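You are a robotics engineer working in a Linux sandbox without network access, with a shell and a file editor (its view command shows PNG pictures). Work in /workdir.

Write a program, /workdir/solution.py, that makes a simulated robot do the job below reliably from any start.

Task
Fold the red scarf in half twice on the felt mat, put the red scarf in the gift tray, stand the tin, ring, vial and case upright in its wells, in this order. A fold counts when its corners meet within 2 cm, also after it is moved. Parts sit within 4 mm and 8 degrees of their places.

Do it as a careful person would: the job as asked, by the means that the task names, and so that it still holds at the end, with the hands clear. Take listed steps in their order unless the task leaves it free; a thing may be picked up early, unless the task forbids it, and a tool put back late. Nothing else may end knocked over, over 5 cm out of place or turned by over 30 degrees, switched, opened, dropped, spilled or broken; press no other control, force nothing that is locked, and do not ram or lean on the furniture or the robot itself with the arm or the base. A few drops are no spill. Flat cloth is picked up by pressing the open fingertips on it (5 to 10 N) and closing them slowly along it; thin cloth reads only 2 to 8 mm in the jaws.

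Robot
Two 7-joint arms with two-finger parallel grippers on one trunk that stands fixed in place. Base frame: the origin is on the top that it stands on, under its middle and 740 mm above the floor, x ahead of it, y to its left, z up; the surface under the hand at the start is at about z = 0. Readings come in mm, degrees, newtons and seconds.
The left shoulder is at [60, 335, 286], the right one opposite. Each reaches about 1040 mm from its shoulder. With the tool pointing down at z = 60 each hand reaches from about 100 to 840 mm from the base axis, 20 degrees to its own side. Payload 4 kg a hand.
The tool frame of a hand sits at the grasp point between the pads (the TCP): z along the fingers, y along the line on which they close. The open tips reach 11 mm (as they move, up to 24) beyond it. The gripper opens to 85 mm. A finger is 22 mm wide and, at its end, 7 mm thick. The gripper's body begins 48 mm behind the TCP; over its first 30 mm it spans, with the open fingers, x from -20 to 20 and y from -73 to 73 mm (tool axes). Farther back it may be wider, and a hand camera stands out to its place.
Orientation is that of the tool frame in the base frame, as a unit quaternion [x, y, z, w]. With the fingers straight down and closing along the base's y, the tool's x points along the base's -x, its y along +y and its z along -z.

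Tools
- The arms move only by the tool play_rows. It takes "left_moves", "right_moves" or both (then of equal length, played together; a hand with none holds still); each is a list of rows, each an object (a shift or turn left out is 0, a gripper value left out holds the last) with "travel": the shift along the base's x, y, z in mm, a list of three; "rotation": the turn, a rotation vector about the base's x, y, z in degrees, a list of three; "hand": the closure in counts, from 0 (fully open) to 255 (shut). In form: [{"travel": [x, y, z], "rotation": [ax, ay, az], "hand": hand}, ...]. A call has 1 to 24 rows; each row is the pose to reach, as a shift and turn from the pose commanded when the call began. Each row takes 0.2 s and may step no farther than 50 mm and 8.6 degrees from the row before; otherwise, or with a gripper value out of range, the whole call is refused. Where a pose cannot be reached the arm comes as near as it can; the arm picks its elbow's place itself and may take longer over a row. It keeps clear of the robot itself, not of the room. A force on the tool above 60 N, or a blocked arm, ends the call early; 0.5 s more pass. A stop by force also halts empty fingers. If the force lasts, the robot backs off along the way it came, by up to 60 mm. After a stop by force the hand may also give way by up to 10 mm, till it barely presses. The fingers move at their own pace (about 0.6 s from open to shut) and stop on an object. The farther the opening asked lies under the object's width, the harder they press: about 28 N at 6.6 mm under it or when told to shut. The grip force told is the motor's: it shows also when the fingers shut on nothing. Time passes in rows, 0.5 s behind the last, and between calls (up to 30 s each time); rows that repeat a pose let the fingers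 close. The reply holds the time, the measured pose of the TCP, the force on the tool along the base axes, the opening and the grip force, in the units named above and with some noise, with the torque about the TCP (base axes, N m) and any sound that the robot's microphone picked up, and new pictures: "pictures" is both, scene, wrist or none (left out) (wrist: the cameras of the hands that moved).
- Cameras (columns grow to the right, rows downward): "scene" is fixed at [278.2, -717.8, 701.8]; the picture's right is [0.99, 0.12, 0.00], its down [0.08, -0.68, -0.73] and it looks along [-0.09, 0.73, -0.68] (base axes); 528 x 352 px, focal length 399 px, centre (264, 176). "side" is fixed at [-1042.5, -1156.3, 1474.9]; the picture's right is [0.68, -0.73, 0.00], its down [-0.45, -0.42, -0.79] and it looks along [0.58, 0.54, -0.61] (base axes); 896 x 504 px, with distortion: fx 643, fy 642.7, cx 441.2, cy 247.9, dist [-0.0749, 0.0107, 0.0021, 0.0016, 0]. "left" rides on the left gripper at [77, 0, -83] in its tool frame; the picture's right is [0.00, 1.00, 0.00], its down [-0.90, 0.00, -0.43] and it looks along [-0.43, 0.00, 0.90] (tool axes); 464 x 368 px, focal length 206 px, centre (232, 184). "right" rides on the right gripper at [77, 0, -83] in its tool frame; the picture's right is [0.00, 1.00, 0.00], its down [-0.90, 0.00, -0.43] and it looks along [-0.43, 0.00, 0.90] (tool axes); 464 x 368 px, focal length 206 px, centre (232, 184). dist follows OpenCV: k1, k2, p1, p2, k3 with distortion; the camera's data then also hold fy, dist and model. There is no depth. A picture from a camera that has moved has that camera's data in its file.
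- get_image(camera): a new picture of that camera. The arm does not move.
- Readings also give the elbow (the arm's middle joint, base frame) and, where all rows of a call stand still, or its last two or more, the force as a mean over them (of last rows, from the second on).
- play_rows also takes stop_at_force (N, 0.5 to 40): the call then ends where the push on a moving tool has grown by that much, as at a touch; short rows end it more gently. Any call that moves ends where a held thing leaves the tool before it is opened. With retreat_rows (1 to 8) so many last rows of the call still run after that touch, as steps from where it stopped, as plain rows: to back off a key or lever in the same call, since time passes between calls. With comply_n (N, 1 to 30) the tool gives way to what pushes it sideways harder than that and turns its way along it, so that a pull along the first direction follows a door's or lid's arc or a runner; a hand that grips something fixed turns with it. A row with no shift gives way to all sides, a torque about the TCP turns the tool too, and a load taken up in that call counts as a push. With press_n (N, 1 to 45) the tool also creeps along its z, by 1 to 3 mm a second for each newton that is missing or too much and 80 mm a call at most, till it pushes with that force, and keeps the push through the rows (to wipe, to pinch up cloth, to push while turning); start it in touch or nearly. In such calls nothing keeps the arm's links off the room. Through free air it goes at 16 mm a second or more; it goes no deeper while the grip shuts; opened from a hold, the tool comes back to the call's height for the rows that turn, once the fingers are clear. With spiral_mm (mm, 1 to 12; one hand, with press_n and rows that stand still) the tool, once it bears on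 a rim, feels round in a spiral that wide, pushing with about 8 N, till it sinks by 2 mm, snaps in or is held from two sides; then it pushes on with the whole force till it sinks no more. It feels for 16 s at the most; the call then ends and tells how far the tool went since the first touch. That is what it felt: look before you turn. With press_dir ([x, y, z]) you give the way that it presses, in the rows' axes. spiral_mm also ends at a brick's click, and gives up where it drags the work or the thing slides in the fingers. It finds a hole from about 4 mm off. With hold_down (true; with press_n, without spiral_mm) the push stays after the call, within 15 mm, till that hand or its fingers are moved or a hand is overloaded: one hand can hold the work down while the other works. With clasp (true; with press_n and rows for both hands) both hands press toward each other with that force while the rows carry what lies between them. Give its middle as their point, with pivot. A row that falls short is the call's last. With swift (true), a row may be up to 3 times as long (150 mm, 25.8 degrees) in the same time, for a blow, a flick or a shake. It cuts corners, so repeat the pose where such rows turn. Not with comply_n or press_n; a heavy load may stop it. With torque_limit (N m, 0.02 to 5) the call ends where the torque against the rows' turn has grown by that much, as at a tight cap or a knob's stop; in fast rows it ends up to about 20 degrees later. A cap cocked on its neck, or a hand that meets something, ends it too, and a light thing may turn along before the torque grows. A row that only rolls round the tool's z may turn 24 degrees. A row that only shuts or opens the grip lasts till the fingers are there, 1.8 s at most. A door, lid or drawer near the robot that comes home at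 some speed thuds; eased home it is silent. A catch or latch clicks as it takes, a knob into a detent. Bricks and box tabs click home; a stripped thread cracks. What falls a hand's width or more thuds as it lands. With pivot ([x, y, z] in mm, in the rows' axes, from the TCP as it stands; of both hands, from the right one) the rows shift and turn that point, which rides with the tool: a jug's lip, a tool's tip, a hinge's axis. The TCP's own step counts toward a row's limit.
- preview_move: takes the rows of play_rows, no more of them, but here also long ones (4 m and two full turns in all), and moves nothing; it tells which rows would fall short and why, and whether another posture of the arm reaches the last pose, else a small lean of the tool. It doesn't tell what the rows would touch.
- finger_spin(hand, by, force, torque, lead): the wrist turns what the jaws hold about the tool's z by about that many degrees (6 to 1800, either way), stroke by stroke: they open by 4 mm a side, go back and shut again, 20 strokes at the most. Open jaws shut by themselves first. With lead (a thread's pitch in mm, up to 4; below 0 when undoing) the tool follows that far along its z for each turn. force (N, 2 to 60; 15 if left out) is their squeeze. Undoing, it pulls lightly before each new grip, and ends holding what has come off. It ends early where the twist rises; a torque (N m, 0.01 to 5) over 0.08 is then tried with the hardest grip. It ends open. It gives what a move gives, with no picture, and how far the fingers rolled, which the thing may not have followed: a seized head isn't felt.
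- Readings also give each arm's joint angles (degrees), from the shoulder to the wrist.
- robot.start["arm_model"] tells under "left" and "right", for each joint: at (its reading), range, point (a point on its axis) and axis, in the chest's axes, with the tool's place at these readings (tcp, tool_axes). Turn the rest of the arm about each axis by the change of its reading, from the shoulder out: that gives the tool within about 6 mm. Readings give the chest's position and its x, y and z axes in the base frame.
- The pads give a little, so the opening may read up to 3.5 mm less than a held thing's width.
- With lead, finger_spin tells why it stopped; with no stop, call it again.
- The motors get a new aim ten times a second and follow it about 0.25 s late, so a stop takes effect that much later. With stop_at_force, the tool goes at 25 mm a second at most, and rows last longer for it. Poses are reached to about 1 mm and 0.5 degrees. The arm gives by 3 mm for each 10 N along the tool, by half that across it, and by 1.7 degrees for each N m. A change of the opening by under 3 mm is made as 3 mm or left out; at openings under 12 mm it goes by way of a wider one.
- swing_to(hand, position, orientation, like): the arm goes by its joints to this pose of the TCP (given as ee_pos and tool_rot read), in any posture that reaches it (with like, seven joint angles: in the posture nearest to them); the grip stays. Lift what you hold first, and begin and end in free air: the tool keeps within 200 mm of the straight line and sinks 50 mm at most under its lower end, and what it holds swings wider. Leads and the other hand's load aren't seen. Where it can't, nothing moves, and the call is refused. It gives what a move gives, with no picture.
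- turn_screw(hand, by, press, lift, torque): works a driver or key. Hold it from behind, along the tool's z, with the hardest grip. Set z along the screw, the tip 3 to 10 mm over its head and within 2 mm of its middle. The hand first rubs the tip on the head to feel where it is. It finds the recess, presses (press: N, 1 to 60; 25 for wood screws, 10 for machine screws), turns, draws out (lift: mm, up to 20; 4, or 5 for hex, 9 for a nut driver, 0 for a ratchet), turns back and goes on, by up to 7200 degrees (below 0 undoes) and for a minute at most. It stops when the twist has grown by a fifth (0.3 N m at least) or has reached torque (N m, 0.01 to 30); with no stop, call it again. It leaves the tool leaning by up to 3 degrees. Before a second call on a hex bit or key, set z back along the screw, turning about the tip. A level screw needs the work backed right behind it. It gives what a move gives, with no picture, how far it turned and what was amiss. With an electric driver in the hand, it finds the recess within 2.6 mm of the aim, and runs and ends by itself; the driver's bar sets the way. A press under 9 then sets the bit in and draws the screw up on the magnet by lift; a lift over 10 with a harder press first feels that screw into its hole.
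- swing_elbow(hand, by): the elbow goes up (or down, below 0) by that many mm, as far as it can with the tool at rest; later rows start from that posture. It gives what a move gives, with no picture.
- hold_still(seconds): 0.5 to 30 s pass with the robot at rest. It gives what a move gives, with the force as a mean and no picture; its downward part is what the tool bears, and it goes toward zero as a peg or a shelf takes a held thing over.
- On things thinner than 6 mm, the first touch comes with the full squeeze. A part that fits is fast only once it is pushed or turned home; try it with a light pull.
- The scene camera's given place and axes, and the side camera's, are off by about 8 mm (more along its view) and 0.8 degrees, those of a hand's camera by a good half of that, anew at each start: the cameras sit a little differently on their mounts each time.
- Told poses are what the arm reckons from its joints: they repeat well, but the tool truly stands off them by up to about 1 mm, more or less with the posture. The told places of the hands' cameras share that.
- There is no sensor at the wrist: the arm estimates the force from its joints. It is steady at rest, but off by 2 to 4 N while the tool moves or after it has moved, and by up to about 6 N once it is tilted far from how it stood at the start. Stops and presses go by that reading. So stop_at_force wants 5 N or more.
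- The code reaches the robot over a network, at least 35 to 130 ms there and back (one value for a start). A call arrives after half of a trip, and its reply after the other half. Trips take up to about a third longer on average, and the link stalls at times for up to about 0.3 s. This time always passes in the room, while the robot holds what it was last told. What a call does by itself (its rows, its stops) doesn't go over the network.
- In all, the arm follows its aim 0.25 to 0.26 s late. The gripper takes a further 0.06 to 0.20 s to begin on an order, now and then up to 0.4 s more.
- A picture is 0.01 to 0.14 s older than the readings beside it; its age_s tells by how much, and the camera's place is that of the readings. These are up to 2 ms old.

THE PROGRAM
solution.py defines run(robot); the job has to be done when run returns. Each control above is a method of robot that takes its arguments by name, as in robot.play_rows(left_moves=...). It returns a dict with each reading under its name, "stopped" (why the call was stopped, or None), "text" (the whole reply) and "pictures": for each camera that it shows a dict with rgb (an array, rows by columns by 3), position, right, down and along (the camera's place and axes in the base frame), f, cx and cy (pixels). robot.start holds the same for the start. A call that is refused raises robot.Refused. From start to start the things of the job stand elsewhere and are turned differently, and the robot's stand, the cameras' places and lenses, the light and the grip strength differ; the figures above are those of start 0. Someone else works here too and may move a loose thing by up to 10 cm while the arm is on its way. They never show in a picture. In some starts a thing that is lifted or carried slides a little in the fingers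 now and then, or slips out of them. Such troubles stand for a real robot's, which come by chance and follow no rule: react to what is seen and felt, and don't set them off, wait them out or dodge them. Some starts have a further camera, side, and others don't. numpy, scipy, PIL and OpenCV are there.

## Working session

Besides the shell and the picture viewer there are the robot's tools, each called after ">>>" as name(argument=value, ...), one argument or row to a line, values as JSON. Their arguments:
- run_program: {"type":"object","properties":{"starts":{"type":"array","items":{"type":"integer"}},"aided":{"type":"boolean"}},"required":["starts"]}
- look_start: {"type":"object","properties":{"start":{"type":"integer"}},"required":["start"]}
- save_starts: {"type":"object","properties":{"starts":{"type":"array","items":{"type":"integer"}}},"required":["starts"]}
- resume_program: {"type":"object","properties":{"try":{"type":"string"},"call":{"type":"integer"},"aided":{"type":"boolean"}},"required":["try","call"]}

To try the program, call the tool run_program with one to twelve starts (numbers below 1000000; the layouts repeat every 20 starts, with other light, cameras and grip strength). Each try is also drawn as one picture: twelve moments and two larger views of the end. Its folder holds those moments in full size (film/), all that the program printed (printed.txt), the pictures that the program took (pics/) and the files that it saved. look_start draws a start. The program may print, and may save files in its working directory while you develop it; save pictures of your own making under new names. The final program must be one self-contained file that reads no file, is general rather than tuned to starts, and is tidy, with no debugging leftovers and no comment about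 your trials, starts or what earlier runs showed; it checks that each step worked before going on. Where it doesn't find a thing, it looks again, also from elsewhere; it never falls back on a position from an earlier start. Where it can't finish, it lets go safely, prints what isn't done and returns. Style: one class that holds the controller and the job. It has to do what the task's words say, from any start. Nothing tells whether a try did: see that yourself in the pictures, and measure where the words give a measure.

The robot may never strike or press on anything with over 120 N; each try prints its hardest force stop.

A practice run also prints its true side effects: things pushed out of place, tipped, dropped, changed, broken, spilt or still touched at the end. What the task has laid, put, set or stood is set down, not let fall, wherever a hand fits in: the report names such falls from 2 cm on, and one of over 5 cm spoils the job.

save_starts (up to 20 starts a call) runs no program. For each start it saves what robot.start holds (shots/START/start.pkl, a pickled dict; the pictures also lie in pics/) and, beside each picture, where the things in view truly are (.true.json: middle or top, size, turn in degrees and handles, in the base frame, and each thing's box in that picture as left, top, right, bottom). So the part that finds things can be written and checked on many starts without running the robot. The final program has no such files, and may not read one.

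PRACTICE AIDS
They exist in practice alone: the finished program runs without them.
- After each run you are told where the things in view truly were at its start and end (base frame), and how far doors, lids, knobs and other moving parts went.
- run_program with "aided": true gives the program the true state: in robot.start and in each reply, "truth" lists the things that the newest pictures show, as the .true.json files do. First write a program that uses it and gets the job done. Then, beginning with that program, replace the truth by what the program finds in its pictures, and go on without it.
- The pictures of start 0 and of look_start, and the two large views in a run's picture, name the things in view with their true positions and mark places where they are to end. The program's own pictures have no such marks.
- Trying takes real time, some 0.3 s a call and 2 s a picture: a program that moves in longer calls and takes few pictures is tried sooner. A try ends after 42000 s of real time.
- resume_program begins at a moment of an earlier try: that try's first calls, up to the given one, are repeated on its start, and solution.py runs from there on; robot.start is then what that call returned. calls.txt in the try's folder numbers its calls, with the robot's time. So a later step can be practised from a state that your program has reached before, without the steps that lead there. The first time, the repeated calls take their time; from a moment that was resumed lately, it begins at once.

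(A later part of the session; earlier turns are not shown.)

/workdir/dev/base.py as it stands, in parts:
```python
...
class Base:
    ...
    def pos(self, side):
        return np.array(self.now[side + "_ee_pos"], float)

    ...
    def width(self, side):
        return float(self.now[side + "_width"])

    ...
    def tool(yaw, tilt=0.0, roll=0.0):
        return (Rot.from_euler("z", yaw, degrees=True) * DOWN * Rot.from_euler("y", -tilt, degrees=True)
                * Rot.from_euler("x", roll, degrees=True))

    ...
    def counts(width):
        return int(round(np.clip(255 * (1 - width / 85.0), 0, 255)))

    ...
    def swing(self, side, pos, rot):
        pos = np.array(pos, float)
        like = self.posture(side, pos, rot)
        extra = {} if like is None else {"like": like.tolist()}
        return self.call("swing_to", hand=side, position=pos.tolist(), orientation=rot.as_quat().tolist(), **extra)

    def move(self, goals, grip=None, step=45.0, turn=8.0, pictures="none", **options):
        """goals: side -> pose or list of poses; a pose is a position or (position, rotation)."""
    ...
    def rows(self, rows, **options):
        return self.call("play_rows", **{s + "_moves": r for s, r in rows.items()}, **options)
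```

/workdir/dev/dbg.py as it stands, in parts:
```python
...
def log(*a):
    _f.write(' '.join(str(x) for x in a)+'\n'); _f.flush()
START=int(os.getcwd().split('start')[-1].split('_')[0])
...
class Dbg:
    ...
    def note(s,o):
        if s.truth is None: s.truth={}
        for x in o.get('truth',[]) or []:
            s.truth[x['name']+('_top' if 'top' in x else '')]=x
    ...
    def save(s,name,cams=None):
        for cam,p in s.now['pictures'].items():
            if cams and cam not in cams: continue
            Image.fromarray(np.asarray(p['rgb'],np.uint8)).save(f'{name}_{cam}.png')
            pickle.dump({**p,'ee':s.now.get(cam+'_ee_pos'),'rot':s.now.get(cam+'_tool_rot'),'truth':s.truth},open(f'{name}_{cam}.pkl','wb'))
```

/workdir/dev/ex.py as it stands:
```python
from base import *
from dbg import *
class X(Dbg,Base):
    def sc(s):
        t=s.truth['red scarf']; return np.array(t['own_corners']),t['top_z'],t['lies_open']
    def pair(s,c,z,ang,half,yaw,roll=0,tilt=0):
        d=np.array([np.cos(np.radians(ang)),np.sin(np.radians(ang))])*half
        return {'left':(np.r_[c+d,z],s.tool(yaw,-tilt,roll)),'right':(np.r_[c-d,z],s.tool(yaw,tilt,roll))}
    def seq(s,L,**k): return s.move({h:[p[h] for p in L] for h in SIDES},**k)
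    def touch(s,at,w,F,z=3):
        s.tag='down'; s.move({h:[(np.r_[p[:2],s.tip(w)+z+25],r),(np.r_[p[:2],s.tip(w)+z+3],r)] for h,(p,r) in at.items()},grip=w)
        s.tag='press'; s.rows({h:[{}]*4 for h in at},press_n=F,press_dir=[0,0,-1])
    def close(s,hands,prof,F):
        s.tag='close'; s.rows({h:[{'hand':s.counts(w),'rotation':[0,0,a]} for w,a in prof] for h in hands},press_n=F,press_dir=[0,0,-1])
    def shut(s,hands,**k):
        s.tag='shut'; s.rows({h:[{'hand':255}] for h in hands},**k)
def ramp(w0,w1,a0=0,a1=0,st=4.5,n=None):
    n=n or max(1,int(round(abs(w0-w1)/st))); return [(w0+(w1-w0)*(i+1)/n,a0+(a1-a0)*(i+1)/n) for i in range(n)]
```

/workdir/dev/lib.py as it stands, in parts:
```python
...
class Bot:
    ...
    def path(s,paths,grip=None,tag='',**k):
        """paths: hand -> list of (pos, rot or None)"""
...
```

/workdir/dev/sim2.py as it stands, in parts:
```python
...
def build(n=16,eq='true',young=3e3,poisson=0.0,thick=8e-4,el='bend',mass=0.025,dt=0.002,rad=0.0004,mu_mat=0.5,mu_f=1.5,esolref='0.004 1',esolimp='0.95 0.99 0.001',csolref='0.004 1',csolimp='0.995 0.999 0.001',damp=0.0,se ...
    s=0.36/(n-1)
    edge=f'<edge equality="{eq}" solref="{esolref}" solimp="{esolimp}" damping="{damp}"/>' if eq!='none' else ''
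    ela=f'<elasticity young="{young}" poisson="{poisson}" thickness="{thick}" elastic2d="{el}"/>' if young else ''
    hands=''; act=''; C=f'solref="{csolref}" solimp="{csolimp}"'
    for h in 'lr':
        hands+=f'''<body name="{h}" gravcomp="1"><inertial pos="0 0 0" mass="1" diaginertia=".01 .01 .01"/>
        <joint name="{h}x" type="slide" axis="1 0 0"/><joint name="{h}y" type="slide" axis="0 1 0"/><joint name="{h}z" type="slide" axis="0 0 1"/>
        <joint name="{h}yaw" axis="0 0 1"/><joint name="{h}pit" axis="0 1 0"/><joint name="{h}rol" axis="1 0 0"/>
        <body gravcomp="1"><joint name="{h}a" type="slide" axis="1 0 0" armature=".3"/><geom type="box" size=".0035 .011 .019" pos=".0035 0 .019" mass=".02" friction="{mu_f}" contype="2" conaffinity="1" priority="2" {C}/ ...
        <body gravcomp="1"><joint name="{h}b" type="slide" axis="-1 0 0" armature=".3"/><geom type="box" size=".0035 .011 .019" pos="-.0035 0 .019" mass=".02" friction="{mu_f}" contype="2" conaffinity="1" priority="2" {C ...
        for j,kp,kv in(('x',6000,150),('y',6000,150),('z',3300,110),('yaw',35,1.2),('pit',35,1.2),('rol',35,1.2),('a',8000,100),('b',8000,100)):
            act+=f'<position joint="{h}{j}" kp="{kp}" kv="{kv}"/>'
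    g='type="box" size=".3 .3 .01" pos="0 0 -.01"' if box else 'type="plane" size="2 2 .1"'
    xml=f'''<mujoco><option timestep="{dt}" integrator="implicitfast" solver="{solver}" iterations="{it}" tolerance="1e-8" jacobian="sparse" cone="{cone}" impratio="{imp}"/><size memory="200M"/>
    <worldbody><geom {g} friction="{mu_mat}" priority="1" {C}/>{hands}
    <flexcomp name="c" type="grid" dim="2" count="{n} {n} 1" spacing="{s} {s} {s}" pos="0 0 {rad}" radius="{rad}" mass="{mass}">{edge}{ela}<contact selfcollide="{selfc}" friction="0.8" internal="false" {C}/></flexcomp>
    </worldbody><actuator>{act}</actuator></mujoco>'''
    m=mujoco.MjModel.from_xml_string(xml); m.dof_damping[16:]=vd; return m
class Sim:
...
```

```bash
cd /workdir/dev; python3 - <<'E'
s=open('sim2.py').read()
s=s.replace("m=mujoco.MjModel.from_xml_string(xml); m.dof_damping[16:]=vd; return m","""sp=mujoco.MjSpec.from_string(xml)
    for b in sp.bodies:
        if b.name.startswith('c_'): b.add_geom(type=mujoco.mjtGeom.mjGEOM_SPHERE,size=[rad,0,0],contype=4,conaffinity=0,mass=0)
    m=sp.compile(); m.dof_damping[16:]=vd; return m""")
s=s.replace('<geom {g} friction','<geom {g} contype="0" conaffinity="4" friction')
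open('sim2.py','w').write(s)
E
run(){ timeout 250 python3 sim2.py "$1" 2>&1 | grep -v '^$' | cut -c1-130 | head -7; }
(run ""; run "esolref='0.02 1',esolimp='0.9 0.95 0.001'"; run "eq='none',el='both',young=1e5,dt=0.0005") > /tmp/a & (run "csolimp='0.9999 0.9999 0.001',solver='Newton'"; run "csolimp='0.9999 0.9999 0.001',solver='Newton',esolref='0.02 1',esolimp='0.9 0.95 0.001'") > /tmp/b; wait; cat /tmp/a /tmp/b
```

```text
{}
   (0, 162, 0, 45) t1 0 t2 26 W [-4.  -2.5] lift 66 [[-162,201,0],[-195,-159,0],[157,-158,0],[171,193,0]] ncon 33
   (0, 162, 0, 60) t1 16 t2 31 W [-4.4 -2.3] lift 67 [[-183,168,0],[-168,-192,0],[160,-184,0],[178,176,0]] ncon 46
   (0, 147, 45, 60) t1 0 t2 0 W [-4.4 -2.8] lift 38 [[-193,169,0],[-194,-191,0],[166,-192,0],[167,168,0]] ncon 48
   (0, 147, -45, 60) t1 0 t2 24 W [-4.4 -4.4] lift 57 [[-146,184,0],[-162,-175,0],[177,-154,0],[148,206,0]] ncon 58
  time 9
{'esolref': '0.02 1', 'esolimp': '0.9 0.95 0.001'}
   (0, 162, 0, 45) t1 0 t2 0 W [-2.4 -2.5] lift 40 [[-180,180,0],[-179,-180,0],[180,-180,0],[179,180,0]] ncon 132
   (0, 162, 0, 60) t1 0 t2 0 W [-4.4 -4.4] lift 75 [[-180,180,0],[-179,-181,0],[180,-180,0],[179,180,0]] ncon 92
   (0, 147, 45, 60) t1 0 t2 0 W [-4.3 -4.3] lift 864 [[-180,180,0],[-179,-180,0],[180,-180,0],[179,180,0]] ncon 0
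   (0, 147, -45, 60) t1 0 t2 0 W [-3.6 -3.1] lift 82 [[-179,181,0],[-179,-180,0],[179,-180,0],[179,180,0]] ncon 88
  time 11
{'eq': 'none', 'el': 'both', 'young': 100000.0, 'dt': 0.0005}
   (0, 162, 0, 45) t1 0 t2 0 W [-0.9 -0.9] lift 47 [[-176,182,0],[-176,-183,0],[176,-182,0],[176,183,0]] ncon 116
   (0, 162, 0, 60) t1 0 t2 0 W [-0.9 -0.9] lift 51 [[-176,182,0],[-176,-183,0],[176,-182,0],[176,183,0]] ncon 130
   (0, 147, 45, 60) t1 0 t2 0 W [-0.9 -0.9] lift 56 [[-174,185,0],[-178,-179,0],[174,-185,0],[178,179,0]] ncon 86
   (0, 147, -45, 60) t1 0 t2 0 W [-0.9 -0.9] lift 54 [[-178,176,0],[-171,-189,0],[178,-176,0],[171,189,0]] ncon 77
  time 11
{'csolimp': '0.9999 0.9999 0.001', 'solver': 'Newton'}
   (0, 162, 0, 45) t1 0 t2 0 W [-3.1 -3.1] lift 0 [[-180,180,0],[-180,-180,0],[180,-180,0],[180,180,0]] ncon 256
   (0, 162, 0, 60) t1 0 t2 0 W [-3. -3.] lift 0 [[-179,180,0],[-180,-180,0],[179,-180,0],[180,180,0]] ncon 256
   (0, 147, 45, 60) t1 0 t2 0 W [-3.6 -3.6] lift 0 [[-181,180,0],[-179,-181,0],[181,-180,0],[179,181,0]] ncon 256
   (0, 147, -45, 60) t1 0 t2 0 W [-3.5 -3.5] lift 0 [[-180,180,0],[-180,-180,0],[180,-180,0],[180,180,0]] ncon 256
  time 69
{'csolimp': '0.9999 0.9999 0.001', 'solver': 'Newton', 'esolref': '0.02 1', 'esolimp': '0.9 0.95 0.001'}
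   (0, 162, 0, 45) t1 0 t2 0 W [-3.1 -3.1] lift 0 [[-180,180,0],[-179,-180,0],[180,-180,0],[179,180,0]] ncon 256
   (0, 162, 0, 60) t1 0 t2 0 W [-3.3 -3.3] lift 0 [[-178,181,0],[-179,-180,0],[178,-181,0],[179,180,0]] ncon 248
   (0, 147, 45, 60) t1 0 t2 0 W [-3.3 -3.3] lift 0 [[-180,180,0],[-179,-180,0],[180,-180,0],[179,180,0]] ncon 256
   (0, 147, -45, 60) t1 0 t2 0 W [-3.6 -3.6] lift 0 [[-179,180,0],[-180,-180,0],[179,-180,0],[180,180,0]] ncon 256
  time 74
```

```bash
cd /workdir
cat >> dev/ex.py <<'E'
def closeall(s,hands,st,F,end=8):
    for i in range(4):
        w=max(s.width(h) for h in hands)
        if w<end+4: break
        s.close(hands,ramp(w,end,st=st),F)
X.closeall=closeall
E
cat > solution.py <<'E'
import sys; sys.path.insert(0,'/workdir/dev')
from ex import *
import itertools
S=[19+20*i for i in range(1,13)]
def run(robot):
    b=X(robot); b.note(robot.start); i=S.index(START)
    D=list(itertools.product((8,25),(4.5,25),(0,25),(55,78),(12,24,36))); np.random.default_rng(1).shuffle(D)
    c=np.array(b.truth['red scarf']['centre'][:2])
    for h,(p,r) in b.pair(c,150,90,165,90).items(): b.swing(h,p,r)
    for k,(h,i0,i1,yaw,ts) in enumerate([('left',0,3,90,-1),('right',1,2,90,1),('left',3,2,180,1),('right',0,1,180,-1)]):
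        F,st,tilt,w,ins=D[i*4+k]; C,top0,op0=b.sc(); e=(C[i0,:2]+C[i1,:2])/2; u=C[:,:2].mean(0)-e; u/=np.linalg.norm(u)
        p=e+u*ins; r=b.tool(yaw,ts*tilt)
        b.move({h:(np.r_[p,120],r)})
        b.touch({h:(p,r)},w,F); t0=b.sc()[1]; b.closeall([h],st,F); t1=b.sc()[1]; b.shut([h],pictures='wrist'); b.save(f'a{k}'); W=b.width(h); C1,t2,op=b.sc()
        log('T',k,START,'F',F,'st',st,'tilt',tilt,'w',w,'ins',ins,'| pre',top0,'tops',t0,t1,t2,'gather',round(np.linalg.norm(C[i0]-C[i1])-np.linalg.norm(C1[i0]-C1[i1])),'W',W)
        b.rows({h:[{'hand':b.counts(30)}]}); b.move({h:[(b.pos(h)+[0,0,90],None),(np.r_[c+[0,200 if h=='left' else -200],150],b.tool(135))]})
E
```

```text
(no output)
```

>>> run_program(
  starts=[39,59,79,99,119,139,159,179,199,219,239,259],
  aided=true,
)

```text
start 39: the program ran to its end; ended at 73 s after 30 calls; force stops 0; side effects: none; picture: runs/010_start39/film.png
truly, at the start (base frame, mm): red scarf middle [350.0, 3.0, 3.0], its own corners [[170.0, 183.0, 3.0], [170.0, -177.0, 3.0], [530.0, -177.0, 3.0], [530.0, 183.0, 3.0]], 100% lying open; felt mat top [410.0, 23.0, 3.0], turned 90.0 degrees; gift tray top [242.0, -387.0, 4.0], turned 90.0 degrees; hair pin tin middle [191.0, -636.0, 13.0], turned 131.0 degrees; wooden scarf ring middle [418.0, -670.0, 13.0], turned 155.0 degrees; glitter vial middle [38.0, -625.0, 21.0], turned -22.0 degrees; brooch case middle [319.0, -651.0, 15.0], turned -34.0 degrees; bare hair stick middle [182.0, -796.0, 22.0], turned -90.0 degrees; bare hair stick middle [182.0, -834.0, 22.0], turned -90.0 degrees; bare hair stick middle [182.0, -872.0, 22.0], turned -90.0 degrees; stick rest middle [160.0, -835.0, 11.0], turned -90.0 degrees; pearl bead middle [210.0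, -980.0, 11.0], turned -90.0 degrees; pearl bead middle [160.0, -980.0, 11.0], turned -90.0 degrees; spacer bead middle [110.0, -980.0, 8.0], turned -90.0 degrees; bead tray middle [160.0, -1080.0, 5.0], turned -90.0 degrees; gift tray middle [242.0, -427.0, 15.0], turned -90.0 degrees
truly, at the end (base frame, mm): red scarf middle [348.0, 9.0, 8.0], its own corners [[192.0, 149.0, 3.0], [186.0, -128.0, 3.0], [520.0, -131.0, 3.0], [482.0, 162.0, 13.0]], 71% lying open; felt mat top [410.0, 23.0, 3.0], turned 90.0 degrees; gift tray top [242.0, -387.0, 4.0], turned 90.0 degrees; hair pin tin middle [191.0, -636.0, 13.0], turned 131.0 degrees; wooden scarf ring middle [418.0, -670.0, 13.0], turned 155.0 degrees; glitter vial middle [38.0, -625.0, 21.0], turned -22.0 degrees; brooch case middle [319.0, -651.0, 15.0], turned -34.0 degrees; folded teal t-shirt middle [295.0, 418.0, 31.0], turned -89.0 degrees; folded teal t-shirt middle [305.0, 422.0, 10.0], turned -91.0 degrees; gift tray middle [242.0, -427.0, 15.0], turned -90.0 degrees; small wicker basket middle [489.0, -452.0, 20.0], turned -83.0 degrees; wicker basket middle [595.0, 493.0, 45.0], turned -90.0 degrees; teal t-shirt middle [598.0, 502.0, 40.0], its own corners (two of the hem, then the upper outer ends) [[519.0, 497.0, 9.0], [591.0, 506.0, 9.0], [647.0, 404.0, 9.0], [543.0, 579.0, 9.0]], the middle of its top edge [682.0, 480.0, 13.0], 20% lying open

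start 59: the program ran to its end; ended at 75 s after 30 calls; force stops 0; side effects: none; picture: runs/010_start59/film.png
truly, at the start (base frame, mm): red scarf middle [350.0, 3.0, 3.0], its own corners [[170.0, 183.0, 3.0], [170.0, -177.0, 3.0], [530.0, -177.0, 3.0], [530.0, 183.0, 3.0]], 100% lying open; felt mat top [410.0, 23.0, 3.0], turned 90.0 degrees; gift tray top [242.0, -387.0, 4.0], turned 90.0 degrees; hair pin tin middle [191.0, -636.0, 13.0], turned 131.0 degrees; wooden scarf ring middle [418.0, -670.0, 13.0], turned 155.0 degrees; glitter vial middle [38.0, -625.0, 21.0], turned -22.0 degrees; brooch case middle [319.0, -651.0, 15.0], turned -34.0 degrees; small wicker basket middle [489.0, -452.0, 20.0], turned -83.0 degrees; gift tray middle [242.0, -427.0, 15.0], turned -90.0 degrees; bare hair stick middle [182.0, -796.0, 22.0], turned -90.0 degrees; bare hair stick middle [182.0, -834.0, 22.0], turned -90.0 degrees; stick rest middle [160.0, -835.0, 11.0], turned -90.0 degrees; bare hair stick middle [182.0, -872.0, 22.0], turned -90.0 degrees
truly, at the end (base frame, mm): red scarf middle [361.0, 1.0, 7.0], its own corners [[204.0, 159.0, 3.0], [200.0, -157.0, 3.0], [537.0, -137.0, 3.0], [520.0, 145.0, 3.0]], 78% lying open; felt mat top [410.0, 23.0, 3.0], turned 90.0 degrees; gift tray top [242.0, -387.0, 4.0], turned 90.0 degrees; hair pin tin middle [191.0, -636.0, 13.0], turned 131.0 degrees; wooden scarf ring middle [418.0, -670.0, 13.0], turned 155.0 degrees; glitter vial middle [38.0, -625.0, 21.0], turned -22.0 degrees; brooch case middle [319.0, -651.0, 15.0], turned -34.0 degrees; folded teal t-shirt middle [295.0, 418.0, 31.0], turned -89.0 degrees; folded teal t-shirt middle [305.0, 422.0, 10.0], turned -91.0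 degrees; gift tray middle [242.0, -427.0, 15.0], turned -90.0 degrees; small wicker basket middle [489.0, -452.0, 20.0], turned -83.0 degrees; wicker basket middle [595.0, 493.0, 45.0], turned -90.0 degrees; teal t-shirt middle [598.0, 502.0, 40.0], its own corners (two of the hem, then the upper outer ends) [[519.0, 497.0, 9.0], [591.0, 506.0, 9.0], [647.0, 404.0, 9.0], [543.0, 579.0, 9.0]], the middle of its top edge [682.0, 480.0, 13.0], 20% lying open

start 79: the program ran to its end; ended at 80 s after 30 calls; force stops 0; side effects: none; picture: runs/010_start79/film.png
truly, at the start (base frame, mm): red scarf middle [350.0, 3.0, 3.0], its own corners [[170.0, 183.0, 3.0], [170.0, -177.0, 3.0], [530.0, -177.0, 3.0], [530.0, 183.0, 3.0]], 100% lying open; felt mat top [410.0, 23.0, 3.0], turned 90.0 degrees; gift tray top [242.0, -388.0, 4.0], turned 90.0 degrees; hair pin tin middle [191.0, -637.0, 13.0], turned 131.0 degrees; wooden scarf ring middle [418.0, -670.0, 13.0], turned 155.0 degrees; glitter vial middle [38.0, -626.0, 21.0], turned -22.0 degrees; brooch case middle [319.0, -651.0, 15.0], turned -34.0 degrees; small wicker basket middle [488.0, -452.0, 20.0], turned -83.0 degrees; gift tray middle [242.0, -428.0, 15.0], turned -90.0 degrees; bare hair stick middle [182.0, -797.0, 22.0], turned -90.0 degrees; bare hair stick middle [182.0, -835.0, 22.0], turned -90.0 degrees; stick rest middle [160.0, -835.0, 11.0], turned -90.0 degrees; bare hair stick middle [182.0, -873.0, 22.0], turned -90.0 degrees; hair stick pattern card middle [569.0, -995.0, 133.0], turned -90.0 degrees
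truly, at the end (base frame, mm): red scarf middle [355.0, 10.0, 8.0], its own corners [[211.0, 157.0, 3.0], [206.0, -132.0, 8.0], [493.0, -136.0, 3.0], [504.0, 147.0, 3.0]], 65% lying open; felt mat top [410.0, 23.0, 3.0], turned 90.0 degrees; gift tray top [242.0, -388.0, 4.0], turned 90.0 degrees; hair pin tin middle [191.0, -637.0, 13.0], turned 131.0 degrees; wooden scarf ring middle [418.0, -670.0, 13.0], turned 155.0 degrees; glitter vial middle [38.0, -626.0, 21.0], turned -22.0 degrees; brooch case middle [319.0, -651.0, 15.0], turned -34.0 degrees; folded teal t-shirt middle [295.0, 418.0, 31.0], turned -89.0 degrees; folded teal t-shirt middle [305.0, 422.0, 10.0], turned -91.0 degrees; gift tray middle [242.0, -428.0, 15.0], turned -90.0 degrees; small wicker basket middle [488.0, -452.0, 20.0], turned -83.0 degrees; wicker basket middle [595.0, 492.0, 45.0], turned -90.0 degrees; teal t-shirt middle [598.0, 502.0, 40.0], its own corners (two of the hem, then the upper outer ends) [[519.0, 497.0, 9.0], [591.0, 506.0, 9.0], [647.0, 403.0, 9.0], [543.0, 579.0, 9.0]], the middle of its top edge [682.0, 479.0, 13.0], 20% lying open

start 99: the program ran to its end; ended at 78 s after 30 calls; force stops 0; side effects: none; picture: runs/010_start99/film.png
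truly, at the start (base frame, mm): red scarf middle [350.0, 3.0, 3.0], its own corners [[170.0, 183.0, 3.0], [170.0, -177.0, 3.0], [530.0, -177.0, 3.0], [530.0, 183.0, 3.0]], 100% lying open; felt mat top [410.0, 23.0, 3.0], turned 90.0 degrees; gift tray top [242.0, -387.0, 4.0], turned 90.0 degrees; hair pin tin middle [191.0, -636.0, 13.0], turned 131.0 degrees; wooden scarf ring middle [418.0, -670.0, 13.0], turned 155.0 degrees; glitter vial middle [38.0, -625.0, 21.0], turned -22.0 degrees; brooch case middle [319.0, -651.0, 15.0], turned -34.0 degrees; bare hair stick middle [182.0, -796.0, 22.0], turned -90.0 degrees; bare hair stick middle [182.0, -834.0, 22.0], turned -90.0 degrees; bare hair stick middle [182.0, -872.0, 22.0], turned -90.0 degrees; stick rest middle [160.0, -835.0, 11.0], turned -90.0 degrees; pearl bead middle [210.0, -980.0, 11.0], turned -90.0 degrees; pearl bead middle [160.0, -980.0, 11.0], turned -90.0 degrees; spacer bead middle [110.0, -980.0, 8.0], turned -90.0 degrees; bead tray middle [160.0, -1080.0, 5.0], turned -90.0 degrees; gift tray middle [242.0, -427.0, 15.0], turned -90.0 degrees
truly, at the end (base frame, mm): red scarf middle [356.0, 13.0, 3.0], its own corners [[206.0, 165.0, 3.0], [194.0, -134.0, 3.0], [517.0, -140.0, 3.0], [499.0, 169.0, 3.0]], 73% lying open; felt mat top [410.0, 23.0, 3.0], turned 90.0 degrees; gift tray top [242.0, -387.0, 4.0], turned 90.0 degrees; hair pin tin middle [191.0, -636.0, 13.0], turned 131.0 degrees; wooden scarf ring middle [418.0, -670.0, 13.0], turned 155.0 degrees; glitter vial middle [38.0, -625.0, 21.0], turned -22.0 degrees; brooch case middle [319.0, -651.0, 15.0], turned -34.0 degrees; folded teal t-shirt middle [295.0, 418.0, 31.0], turned -89.0 degrees; folded teal t-shirt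 middle [305.0, 422.0, 10.0], turned -91.0 degrees; gift tray middle [242.0, -427.0, 15.0], turned -90.0 degrees; small wicker basket middle [489.0, -452.0, 20.0], turned -83.0 degrees; wicker basket middle [595.0, 493.0, 45.0], turned -90.0 degrees; teal t-shirt middle [598.0, 502.0, 40.0], its own corners (two of the hem, then the upper outer ends) [[519.0, 497.0, 9.0], [591.0, 506.0, 9.0], [647.0, 404.0, 9.0], [543.0, 579.0, 9.0]], the middle of its top edge [682.0, 480.0, 13.0], 20% lying open

start 119: the program ran to its end; ended at 74 s after 30 calls; force stops 0; side effects: none; picture: runs/010_start119/film.png
truly, at the start (base frame, mm): red scarf middle [350.0, 3.0, 3.0], its own corners [[170.0, 183.0, 3.0], [170.0, -177.0, 3.0], [530.0, -177.0, 3.0], [530.0, 183.0, 3.0]], 100% lying open; felt mat top [410.0, 23.0, 3.0], turned 90.0 degrees; gift tray top [242.0, -387.0, 4.0], turned 90.0 degrees; hair pin tin middle [191.0, -636.0, 13.0], turned 131.0 degrees; wooden scarf ring middle [418.0, -670.0, 13.0], turned 155.0 degrees; glitter vial middle [38.0, -625.0, 21.0], turned -22.0 degrees; brooch case middle [319.0, -651.0, 15.0], turned -34.0 degrees; bare hair stick middle [182.0, -796.0, 22.0], turned -90.0 degrees; bare hair stick middle [182.0, -834.0, 22.0], turned -90.0 degrees; stick rest middle [160.0, -835.0, 11.0], turned -90.0 degrees; bare hair stick middle [182.0, -872.0, 22.0], turned -90.0 degrees; gift tray middle [242.0, -427.0, 15.0], turned -90.0 degrees; pearl bead middle [160.0, -980.0, 11.0], turned -90.0 degrees; pearl bead middle [210.0, -980.0, 11.0], turned -90.0 degrees; spacer bead middle [110.0, -980.0, 8.0], turned -90.0 degrees
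truly, at the end (base frame, mm): red scarf middle [360.0, 15.0, 7.0], its own corners [[211.0, 162.0, 3.0], [207.0, -124.0, 3.0], [512.0, -134.0, 3.0], [509.0, 157.0, 3.0]], 69% lying open; felt mat top [410.0, 23.0, 3.0], turned 90.0 degrees; gift tray top [242.0, -387.0, 4.0], turned 90.0 degrees; hair pin tin middle [191.0, -636.0, 13.0], turned 131.0 degrees; wooden scarf ring middle [418.0, -670.0, 13.0], turned 155.0 degrees; glitter vial middle [38.0, -625.0, 21.0], turned -22.0 degrees; brooch case middle [319.0, -651.0, 15.0], turned -34.0 degrees; folded teal t-shirt middle [295.0, 418.0, 31.0], turned -89.0 degrees; folded teal t-shirt middle [305.0, 422.0, 10.0], turned -91.0 degrees; gift tray middle [242.0, -427.0, 15.0], turned -90.0 degrees; small wicker basket middle [489.0, -452.0, 20.0], turned -83.0 degrees; wicker basket middle [595.0, 493.0, 45.0], turned -90.0 degrees; teal t-shirt middle [598.0, 502.0, 40.0], its own corners (two of the hem, then the upper outer ends) [[519.0, 497.0, 9.0], [591.0, 506.0, 9.0], [647.0, 404.0, 9.0], [543.0, 579.0, 9.0]], the middle of its top edge [682.0, 480.0, 13.0], 20% lying open

start 139: the program ran to its end; ended at 81 s after 30 calls; force stops 0; side effects: none; picture: runs/010_start139/film.png
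truly, at the start (base frame, mm): red scarf middle [350.0, 3.0, 3.0], its own corners [[170.0, 183.0, 3.0], [170.0, -177.0, 3.0], [530.0, -177.0, 3.0], [530.0, 183.0, 3.0]], 100% lying open; felt mat top [410.0, 23.0, 3.0], turned 90.0 degrees; gift tray top [242.0, -387.0, 4.0], turned 90.0 degrees; hair pin tin middle [191.0, -636.0, 13.0], turned 131.0 degrees; wooden scarf ring middle [418.0, -670.0, 13.0], turned 155.0 degrees; glitter vial middle [38.0, -625.0, 21.0], turned -22.0 degrees; brooch case middle [319.0, -651.0, 15.0], turned -34.0 degrees; bare hair stick middle [182.0, -796.0, 22.0], turned -90.0 degrees; bare hair stick middle [182.0, -834.0, 22.0], turned -90.0 degrees; stick rest middle [160.0, -835.0, 11.0], turned -90.0 degrees; bare hair stick middle [182.0, -872.0, 22.0], turned -90.0 degrees; gift tray middle [242.0, -427.0, 15.0], turned -90.0 degrees; pearl bead middle [160.0, -980.0, 11.0], turned -90.0 degrees; pearl bead middle [210.0, -980.0, 11.0], turned -90.0 degrees
truly, at the end (base frame, mm): red scarf middle [362.0, 10.0, 7.0], its own corners [[216.0, 155.0, 3.0], [201.0, -128.0, 3.0], [513.0, -138.0, 3.0], [504.0, 157.0, 3.0]], 69% lying open; felt mat top [410.0, 23.0, 3.0], turned 90.0 degrees; gift tray top [242.0, -387.0, 4.0], turned 90.0 degrees; hair pin tin middle [191.0, -636.0, 13.0], turned 131.0 degrees; wooden scarf ring middle [418.0, -670.0, 13.0], turned 155.0 degrees; glitter vial middle [38.0, -625.0, 21.0], turned -22.0 degrees; brooch case middle [319.0, -651.0, 15.0], turned -34.0 degrees; folded teal t-shirt middle [295.0, 418.0, 31.0], turned -89.0 degrees; folded teal t-shirt middle [305.0, 422.0, 10.0], turned -91.0 degrees; gift tray middle [242.0, -427.0, 15.0], turned -90.0 degrees; small wicker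 basket middle [489.0, -452.0, 20.0], turned -83.0 degrees; wicker basket middle [595.0, 493.0, 45.0], turned -90.0 degrees; teal t-shirt middle [598.0, 502.0, 40.0], its own corners (two of the hem, then the upper outer ends) [[519.0, 497.0, 9.0], [591.0, 506.0, 9.0], [647.0, 404.0, 9.0], [543.0, 579.0, 9.0]], the middle of its top edge [682.0, 480.0, 13.0], 20% lying open

start 159: the program ran to its end; ended at 75 s after 30 calls; force stops 0; side effects: none; picture: runs/010_start159/film.png
truly, at the start (base frame, mm): red scarf middle [350.0, 3.0, 3.0], its own corners [[170.0, 183.0, 3.0], [170.0, -177.0, 3.0], [530.0, -177.0, 3.0], [530.0, 183.0, 3.0]], 100% lying open; felt mat top [410.0, 23.0, 3.0], turned 90.0 degrees; gift tray top [242.0, -387.0, 4.0], turned 90.0 degrees; hair pin tin middle [191.0, -636.0, 13.0], turned 131.0 degrees; wooden scarf ring middle [418.0, -670.0, 13.0], turned 155.0 degrees; glitter vial middle [38.0, -625.0, 21.0], turned -22.0 degrees; brooch case middle [319.0, -651.0, 15.0], turned -34.0 degrees; bare hair stick middle [182.0, -796.0, 22.0], turned -90.0 degrees; bare hair stick middle [182.0, -834.0, 22.0], turned -90.0 degrees; bare hair stick middle [182.0, -872.0, 22.0], turned -90.0 degrees; stick rest middle [160.0, -835.0, 11.0], turned -90.0 degrees; pearl bead middle [210.0, -980.0, 11.0], turned -90.0 degrees; pearl bead middle [160.0, -980.0, 11.0], turned -90.0 degrees; spacer bead middle [110.0, -980.0, 8.0], turned -90.0 degrees; bead tray middle [160.0, -1080.0, 5.0], turned -90.0 degrees; gift tray middle [242.0, -427.0, 15.0], turned -90.0 degrees
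truly, at the end (base frame, mm): red scarf middle [353.0, 5.0, 6.0], its own corners [[194.0, 162.0, 3.0], [190.0, -147.0, 3.0], [523.0, -145.0, 3.0], [509.0, 162.0, 3.0]], 79% lying open; felt mat top [410.0, 23.0, 3.0], turned 90.0 degrees; gift tray top [242.0, -387.0, 4.0], turned 90.0 degrees; hair pin tin middle [191.0, -636.0, 13.0], turned 131.0 degrees; wooden scarf ring middle [418.0, -670.0, 13.0], turned 155.0 degrees; glitter vial middle [38.0, -625.0, 21.0], turned -22.0 degrees; brooch case middle [319.0, -651.0, 15.0], turned -34.0 degrees; folded teal t-shirt middle [295.0, 418.0, 31.0], turned -89.0 degrees; folded teal t-shirt middle [305.0, 422.0, 10.0], turned -91.0 degrees; gift tray middle [242.0, -427.0, 15.0], turned -90.0 degrees; small wicker basket middle [489.0, -452.0, 20.0], turned -83.0 degrees; wicker basket middle [595.0, 493.0, 45.0], turned -90.0 degrees; teal t-shirt middle [598.0, 502.0, 40.0], its own corners (two of the hem, then the upper outer ends) [[519.0, 497.0, 9.0], [591.0, 506.0, 9.0], [647.0, 404.0, 9.0], [543.0, 579.0, 9.0]], the middle of its top edge [682.0, 480.0, 13.0], 20% lying open

start 179: the program ran to its end; ended at 86 s after 31 calls; force stops 0; side effects: none; picture: runs/010_start179/film.png
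truly, at the start (base frame, mm): red scarf middle [350.0, 3.0, 3.0], its own corners [[170.0, 183.0, 3.0], [170.0, -177.0, 3.0], [530.0, -177.0, 3.0], [530.0, 183.0, 3.0]], 100% lying open; felt mat top [410.0, 23.0, 3.0], turned 90.0 degrees; gift tray top [242.0, -387.0, 4.0], turned 90.0 degrees; hair pin tin middle [191.0, -636.0, 13.0], turned 131.0 degrees; wooden scarf ring middle [418.0, -670.0, 13.0], turned 155.0 degrees; glitter vial middle [38.0, -625.0, 21.0], turned -22.0 degrees; brooch case middle [319.0, -651.0, 15.0], turned -34.0 degrees; bare hair stick middle [182.0, -796.0, 22.0], turned -90.0 degrees; bare hair stick middle [182.0, -834.0, 22.0], turned -90.0 degrees; bare hair stick middle [182.0, -872.0, 22.0], turned -90.0 degrees; stick rest middle [160.0, -835.0, 11.0], turned -90.0 degrees; pearl bead middle [210.0, -980.0, 11.0], turned -90.0 degrees; pearl bead middle [160.0, -980.0, 11.0], turned -90.0 degrees; spacer bead middle [110.0, -980.0, 8.0], turned -90.0 degrees; bead tray middle [160.0, -1080.0, 5.0], turned -90.0 degrees; gift tray middle [242.0, -427.0, 15.0], turned -90.0 degrees
truly, at the end (base frame, mm): red scarf middle [351.0, 7.0, 6.0], its own corners [[201.0, 147.0, 3.0], [206.0, -133.0, 3.0], [491.0, -149.0, 3.0], [494.0, 156.0, 3.0]], 67% lying open; felt mat top [410.0, 23.0, 3.0], turned 90.0 degrees; gift tray top [242.0, -387.0, 4.0], turned 90.0 degrees; hair pin tin middle [191.0, -636.0, 13.0], turned 131.0 degrees; wooden scarf ring middle [418.0, -670.0, 13.0], turned 155.0 degrees; glitter vial middle [38.0, -625.0, 21.0], turned -22.0 degrees; brooch case middle [319.0, -651.0, 15.0], turned -34.0 degrees; folded teal t-shirt middle [295.0, 418.0, 31.0], turned -89.0 degrees; folded teal t-shirt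 middle [305.0, 422.0, 10.0], turned -91.0 degrees; gift tray middle [242.0, -427.0, 15.0], turned -90.0 degrees; small wicker basket middle [489.0, -452.0, 20.0], turned -83.0 degrees; wicker basket middle [595.0, 493.0, 45.0], turned -90.0 degrees; teal t-shirt middle [598.0, 502.0, 40.0], its own corners (two of the hem, then the upper outer ends) [[519.0, 497.0, 9.0], [591.0, 506.0, 9.0], [647.0, 404.0, 9.0], [543.0, 579.0, 9.0]], the middle of its top edge [682.0, 480.0, 13.0], 20% lying open

start 199: the program ran to its end; ended at 67 s after 30 calls; force stops 0; side effects: none; picture: runs/010_start199/film.png
truly, at the start (base frame, mm): red scarf middle [350.0, 3.0, 3.0], its own corners [[170.0, 183.0, 3.0], [170.0, -177.0, 3.0], [530.0, -177.0, 3.0], [530.0, 183.0, 3.0]], 100% lying open; felt mat top [410.0, 23.0, 3.0], turned 90.0 degrees; gift tray top [242.0, -387.0, 4.0], turned 90.0 degrees; hair pin tin middle [191.0, -636.0, 13.0], turned 131.0 degrees; wooden scarf ring middle [418.0, -670.0, 13.0], turned 155.0 degrees; glitter vial middle [38.0, -625.0, 21.0], turned -22.0 degrees; brooch case middle [319.0, -651.0, 15.0], turned -34.0 degrees; gift tray middle [242.0, -427.0, 15.0], turned -90.0 degrees; small wicker basket middle [489.0, -452.0, 20.0], turned -83.0 degrees
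truly, at the end (base frame, mm): red scarf middle [350.0, 0.0, 7.0], its own corners [[187.0, 154.0, 3.0], [195.0, -150.0, 3.0], [504.0, -160.0, 3.0], [509.0, 151.0, 3.0]], 77% lying open; felt mat top [410.0, 23.0, 3.0], turned 90.0 degrees; gift tray top [242.0, -387.0, 4.0], turned 90.0 degrees; hair pin tin middle [191.0, -636.0, 13.0], turned 131.0 degrees; wooden scarf ring middle [418.0, -670.0, 13.0], turned 155.0 degrees; glitter vial middle [38.0, -625.0, 21.0], turned -22.0 degrees; brooch case middle [319.0, -651.0, 15.0], turned -34.0 degrees; folded teal t-shirt middle [295.0, 418.0, 31.0], turned -89.0 degrees; folded teal t-shirt middle [305.0, 422.0, 10.0], turned -91.0 degrees; gift tray middle [242.0, -427.0, 15.0], turned -90.0 degrees; small wicker basket middle [489.0, -452.0, 20.0], turned -83.0 degrees; wicker basket middle [595.0, 493.0, 45.0], turned -90.0 degrees; teal t-shirt middle [598.0, 502.0, 40.0], its own corners (two of the hem, then the upper outer ends) [[519.0, 497.0, 9.0], [591.0, 506.0, 9.0], [647.0, 404.0, 9.0], [543.0, 579.0, 9.0]], the middle of its top edge [682.0, 480.0, 13.0], 20% lying open

start 219: the program ran to its end; ended at 78 s after 30 calls; force stops 0; side effects: none; picture: runs/010_start219/film.png
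truly, at the start (base frame, mm): red scarf middle [350.0, 3.0, 3.0], its own corners [[170.0, 183.0, 3.0], [170.0, -177.0, 3.0], [530.0, -177.0, 3.0], [530.0, 183.0, 3.0]], 100% lying open; felt mat top [410.0, 23.0, 3.0], turned 90.0 degrees; gift tray top [242.0, -388.0, 4.0], turned 90.0 degrees; hair pin tin middle [191.0, -637.0, 13.0], turned 131.0 degrees; wooden scarf ring middle [418.0, -670.0, 13.0], turned 155.0 degrees; glitter vial middle [38.0, -626.0, 21.0], turned -22.0 degrees; brooch case middle [319.0, -651.0, 15.0], turned -34.0 degrees; bare hair stick middle [182.0, -797.0, 22.0], turned -90.0 degrees; bare hair stick middle [182.0, -835.0, 22.0], turned -90.0 degrees; bare hair stick middle [182.0, -873.0, 22.0], turned -90.0 degrees; stick rest middle [160.0, -835.0, 11.0], turned -90.0 degrees; pearl bead middle [210.0, -980.0, 11.0], turned -90.0 degrees; pearl bead middle [160.0, -980.0, 11.0], turned -90.0 degrees; spacer bead middle [110.0, -980.0, 8.0], turned -90.0 degrees; bead tray middle [160.0, -1080.0, 5.0], turned -90.0 degrees; gift tray middle [242.0, -428.0, 15.0], turned -90.0 degrees
truly, at the end (base frame, mm): red scarf middle [358.0, 9.0, 5.0], its own corners [[195.0, 149.0, 3.0], [207.0, -132.0, 3.0], [515.0, -142.0, 3.0], [499.0, 165.0, 3.0]], 70% lying open; felt mat top [410.0, 23.0, 3.0], turned 90.0 degrees; gift tray top [242.0, -388.0, 4.0], turned 90.0 degrees; hair pin tin middle [191.0, -637.0, 13.0], turned 131.0 degrees; wooden scarf ring middle [418.0, -670.0, 13.0], turned 155.0 degrees; glitter vial middle [38.0, -626.0, 21.0], turned -22.0 degrees; brooch case middle [319.0, -651.0, 15.0], turned -34.0 degrees; folded teal t-shirt middle [295.0, 418.0, 31.0], turned -89.0 degrees; folded teal t-shirt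 middle [305.0, 422.0, 10.0], turned -91.0 degrees; gift tray middle [242.0, -428.0, 15.0], turned -90.0 degrees; small wicker basket middle [488.0, -452.0, 20.0], turned -83.0 degrees; wicker basket middle [595.0, 492.0, 45.0], turned -90.0 degrees; teal t-shirt middle [598.0, 502.0, 40.0], its own corners (two of the hem, then the upper outer ends) [[519.0, 497.0, 9.0], [591.0, 506.0, 9.0], [647.0, 403.0, 9.0], [543.0, 579.0, 9.0]], the middle of its top edge [682.0, 479.0, 13.0], 20% lying open

start 239: the program ran to its end; ended at 79 s after 30 calls; force stops 0; side effects: none; picture: runs/010_start239/film.png
truly, at the start (base frame, mm): red scarf middle [350.0, 3.0, 3.0], its own corners [[170.0, 183.0, 3.0], [170.0, -177.0, 3.0], [530.0, -177.0, 3.0], [530.0, 183.0, 3.0]], 100% lying open; felt mat top [410.0, 23.0, 3.0], turned 90.0 degrees; gift tray top [242.0, -388.0, 4.0], turned 90.0 degrees; hair pin tin middle [191.0, -637.0, 13.0], turned 131.0 degrees; wooden scarf ring middle [418.0, -670.0, 13.0], turned 155.0 degrees; glitter vial middle [38.0, -626.0, 21.0], turned -22.0 degrees; brooch case middle [319.0, -651.0, 15.0], turned -34.0 degrees; bare hair stick middle [182.0, -797.0, 22.0], turned -90.0 degrees; bare hair stick middle [182.0, -835.0, 22.0], turned -90.0 degrees; bare hair stick middle [182.0, -873.0, 22.0], turned -90.0 degrees; stick rest middle [160.0, -835.0, 11.0], turned -90.0 degrees; pearl bead middle [210.0, -980.0, 11.0], turned -90.0 degrees; pearl bead middle [160.0, -980.0, 11.0], turned -90.0 degrees; spacer bead middle [110.0, -980.0, 8.0], turned -90.0 degrees; bead tray middle [160.0, -1080.0, 5.0], turned -90.0 degrees; gift tray middle [242.0, -428.0, 15.0], turned -90.0 degrees
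truly, at the end (base frame, mm): red scarf middle [354.0, 3.0, 6.0], its own corners [[187.0, 142.0, 3.0], [214.0, -148.0, 3.0], [501.0, -149.0, 3.0], [501.0, 157.0, 3.0]], 70% lying open; felt mat top [410.0, 23.0, 3.0], turned 90.0 degrees; gift tray top [242.0, -388.0, 4.0], turned 90.0 degrees; hair pin tin middle [191.0, -637.0, 13.0], turned 131.0 degrees; wooden scarf ring middle [418.0, -670.0, 13.0], turned 155.0 degrees; glitter vial middle [38.0, -626.0, 21.0], turned -22.0 degrees; brooch case middle [319.0, -651.0, 15.0], turned -34.0 degrees; folded teal t-shirt middle [295.0, 418.0, 31.0], turned -89.0 degrees; folded teal t-shirt middle [305.0, 422.0, 10.0], turned -91.0 degrees; gift tray middle [242.0, -428.0, 15.0], turned -90.0 degrees; small wicker basket middle [488.0, -452.0, 20.0], turned -83.0 degrees; wicker basket middle [595.0, 492.0, 45.0], turned -90.0 degrees; teal t-shirt middle [598.0, 502.0, 40.0], its own corners (two of the hem, then the upper outer ends) [[519.0, 497.0, 9.0], [591.0, 506.0, 9.0], [647.0, 403.0, 9.0], [543.0, 579.0, 9.0]], the middle of its top edge [682.0, 479.0, 13.0], 20% lying open

start 259: the program ran to its end; ended at 78 s after 30 calls; force stops 0; side effects: none; picture: runs/010_start259/film.png
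truly, at the start (base frame, mm): red scarf middle [350.0, 3.0, 3.0], its own corners [[170.0, 183.0, 3.0], [170.0, -177.0, 3.0], [530.0, -177.0, 3.0], [530.0, 183.0, 3.0]], 100% lying open; felt mat top [410.0, 23.0, 3.0], turned 90.0 degrees; gift tray top [242.0, -387.0, 4.0], turned 90.0 degrees; hair pin tin middle [191.0, -636.0, 13.0], turned 131.0 degrees; wooden scarf ring middle [418.0, -670.0, 13.0], turned 155.0 degrees; glitter vial middle [38.0, -625.0, 21.0], turned -22.0 degrees; brooch case middle [319.0, -651.0, 15.0], turned -34.0 degrees; small wicker basket middle [489.0, -452.0, 20.0], turned -83.0 degrees; gift tray middle [242.0, -427.0, 15.0], turned -90.0 degrees; bare hair stick middle [182.0, -796.0, 22.0], turned -90.0 degrees; bare hair stick middle [182.0, -834.0, 22.0], turned -90.0 degrees
truly, at the end (base frame, mm): red scarf middle [355.0, 8.0, 7.0], its own corners [[202.0, 162.0, 3.0], [205.0, -149.0, 3.0], [521.0, -139.0, 3.0], [489.0, 172.0, 3.0]], 75% lying open; felt mat top [410.0, 23.0, 3.0], turned 90.0 degrees; gift tray top [242.0, -387.0, 4.0], turned 90.0 degrees; hair pin tin middle [191.0, -636.0, 13.0], turned 131.0 degrees; wooden scarf ring middle [418.0, -670.0, 13.0], turned 155.0 degrees; glitter vial middle [38.0, -625.0, 21.0], turned -22.0 degrees; brooch case middle [319.0, -651.0, 15.0], turned -34.0 degrees; folded teal t-shirt middle [295.0, 418.0, 31.0], turned -89.0 degrees; folded teal t-shirt middle [305.0, 422.0, 10.0], turned -91.0 degrees; gift tray middle [242.0, -427.0, 15.0], turned -90.0 degrees; small wicker basket middle [489.0, -452.0, 20.0], turned -83.0 degrees; wicker basket middle [595.0, 493.0, 45.0], turned -90.0 degrees; teal t-shirt middle [598.0, 502.0, 40.0], its own corners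 (two of the hem, then the upper outer ends) [[519.0, 497.0, 9.0], [591.0, 506.0, 9.0], [647.0, 404.0, 9.0], [543.0, 579.0, 9.0]], the middle of its top edge [682.0, 480.0, 13.0], 20% lying open
```

```bash
cd /workdir; cat runs/010_start*/log.txt | grep '^T' | sed -e 's/\.0 / /g' -e 's/^T //' | sort -k4,4n -k6,6n -k8,8n -k10,10n -k12,12n
```

```text
2 99 F 8 st 4.5 tilt 0 w 55 ins 12 | pre 3 tops 3 3 6 gather 74 W 0.0
3 159 F 8 st 4.5 tilt 0 w 55 ins 24 | pre 33 tops 33 33 34 gather 65 W 0.0
1 219 F 8 st 4.5 tilt 0 w 55 ins 36 | pre 3 tops 3 3 13 gather 67 W 0.0
0 79 F 8 st 4.5 tilt 0 w 78 ins 12 | pre 3 tops 3 3 4 gather 92 W 0.0
3 179 F 8 st 4.5 tilt 0 w 78 ins 24 | pre 22 tops 22 31 31 gather 93 W 1.7
1 239 F 8 st 4.5 tilt 0 w 78 ins 36 | pre 3 tops 3 3 3 gather 97 W 0.0
1 59 F 8 st 4.5 tilt 25 w 55 ins 12 | pre 23 tops 22 33 33 gather 68 W 1.7
1 119 F 8 st 4.5 tilt 25 w 55 ins 24 | pre 5 tops 5 20 21 gather 63 W 1.6
2 239 F 8 st 4.5 tilt 25 w 55 ins 36 | pre 3 tops 3 3 22 gather 78 W 0.0
2 79 F 8 st 4.5 tilt 25 w 78 ins 12 | pre 11 tops 11 40 43 gather 99 W 0.0
3 219 F 8 st 4.5 tilt 25 w 78 ins 24 | pre 11 tops 11 22 25 gather 94 W 0.0
0 179 F 8 st 4.5 tilt 25 w 78 ins 36 | pre 3 tops 3 3 12 gather 91 W 0.0
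2 219 F 8 st 25 tilt 0 w 55 ins 12 | pre 5 tops 5 13 14 gather 76 W 0.0
2 259 F 8 st 25 tilt 0 w 55 ins 24 | pre 8 tops 8 28 31 gather 63 W 0.0
2 179 F 8 st 25 tilt 0 w 55 ins 36 | pre 6 tops 6 21 26 gather 75 W 0.0
0 39 F 8 st 25 tilt 0 w 78 ins 12 | pre 3 tops 3 20 22 gather 93 W 0.0
0 99 F 8 st 25 tilt 0 w 78 ins 24 | pre 3 tops 3 3 3 gather 96 W 0.0
0 139 F 8 st 25 tilt 0 w 78 ins 36 | pre 3 tops 3 3 3 gather 101 W 0.0
1 259 F 8 st 25 tilt 25 w 55 ins 12 | pre 7 tops 7 8 9 gather 62 W 0.0
1 139 F 8 st 25 tilt 25 w 55 ins 24 | pre 3 tops 3 3 21 gather 65 W 0.0
3 99 F 8 st 25 tilt 25 w 55 ins 36 | pre 6 tops 6 6 6 gather 71 W 0.0
1 159 F 8 st 25 tilt 25 w 78 ins 12 | pre 18 tops 18 33 33 gather 82 W 1.6
0 119 F 8 st 25 tilt 25 w 78 ins 24 | pre 3 tops 3 3 6 gather 85 W 0.0
3 39 F 8 st 25 tilt 25 w 78 ins 36 | pre 30 tops 31 35 36 gather 100 W 1.7
1 99 F 25 st 4.5 tilt 0 w 55 ins 12 | pre 3 tops 3 3 3 gather 50 W 8.0
1 39 F 25 st 4.5 tilt 0 w 55 ins 24 | pre 19 tops 17 27 26 gather 65 W 2.0
3 199 F 25 st 4.5 tilt 0 w 55 ins 36 | pre 39 tops 39 44 44 gather 71 W 0.0
2 59 F 25 st 4.5 tilt 0 w 78 ins 12 | pre 35 tops 35 32 35 gather 100 W 0.0
1 79 F 25 st 4.5 tilt 0 w 78 ins 24 | pre 4 tops 4 12 15 gather 92 W 0.5
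3 139 F 25 st 4.5 tilt 0 w 78 ins 36 | pre 19 tops 19 30 30 gather 89 W 8.1
0 59 F 25 st 4.5 tilt 25 w 55 ins 12 | pre 3 tops 3 22 22 gather 51 W 8.0
0 159 F 25 st 4.5 tilt 25 w 55 ins 24 | pre 3 tops 3 21 21 gather 54 W 7.0
3 239 F 25 st 4.5 tilt 25 w 55 ins 36 | pre 17 tops 17 29 29 gather 63 W 1.2
3 79 F 25 st 4.5 tilt 25 w 78 ins 12 | pre 40 tops 40 47 47 gather 80 W 6.5
0 219 F 25 st 4.5 tilt 25 w 78 ins 24 | pre 3 tops 3 3 3 gather 81 W 8.8
3 119 F 25 st 4.5 tilt 25 w 78 ins 36 | pre 28 tops 28 39 42 gather 83 W 2.0
0 239 F 25 st 25 tilt 0 w 55 ins 12 | pre 3 tops 3 3 3 gather 62 W 3.2
3 59 F 25 st 25 tilt 0 w 55 ins 24 | pre 32 tops 32 47 47 gather 52 W 8.8
3 259 F 25 st 25 tilt 0 w 55 ins 36 | pre 28 tops 27 27 27 gather 54 W 2.0
1 199 F 25 st 25 tilt 0 w 78 ins 12 | pre 18 tops 17 27 27 gather 88 W 1.5
2 39 F 25 st 25 tilt 0 w 78 ins 24 | pre 26 tops 26 31 31 gather 83 W 8.7
0 259 F 25 st 25 tilt 0 w 78 ins 36 | pre 3 tops 3 5 5 gather 90 W 6.7
2 199 F 25 st 25 tilt 25 w 55 ins 12 | pre 27 tops 27 39 43 gather 71 W 1.5
2 159 F 25 st 25 tilt 25 w 55 ins 24 | pre 34 tops 34 33 33 gather 59 W 7.4
0 199 F 25 st 25 tilt 25 w 55 ins 36 | pre 3 tops 3 19 19 gather 57 W 6.3
2 139 F 25 st 25 tilt 25 w 78 ins 12 | pre 6 tops 6 16 20 gather 83 W 6.5
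2 119 F 25 st 25 tilt 25 w 78 ins 24 | pre 19 tops 19 30 30 gather 94 W 1.6
1 179 F 25 st 25 tilt 25 w 78 ins 36 | pre 4 tops 4 4 4 gather 93 W 0.7
```

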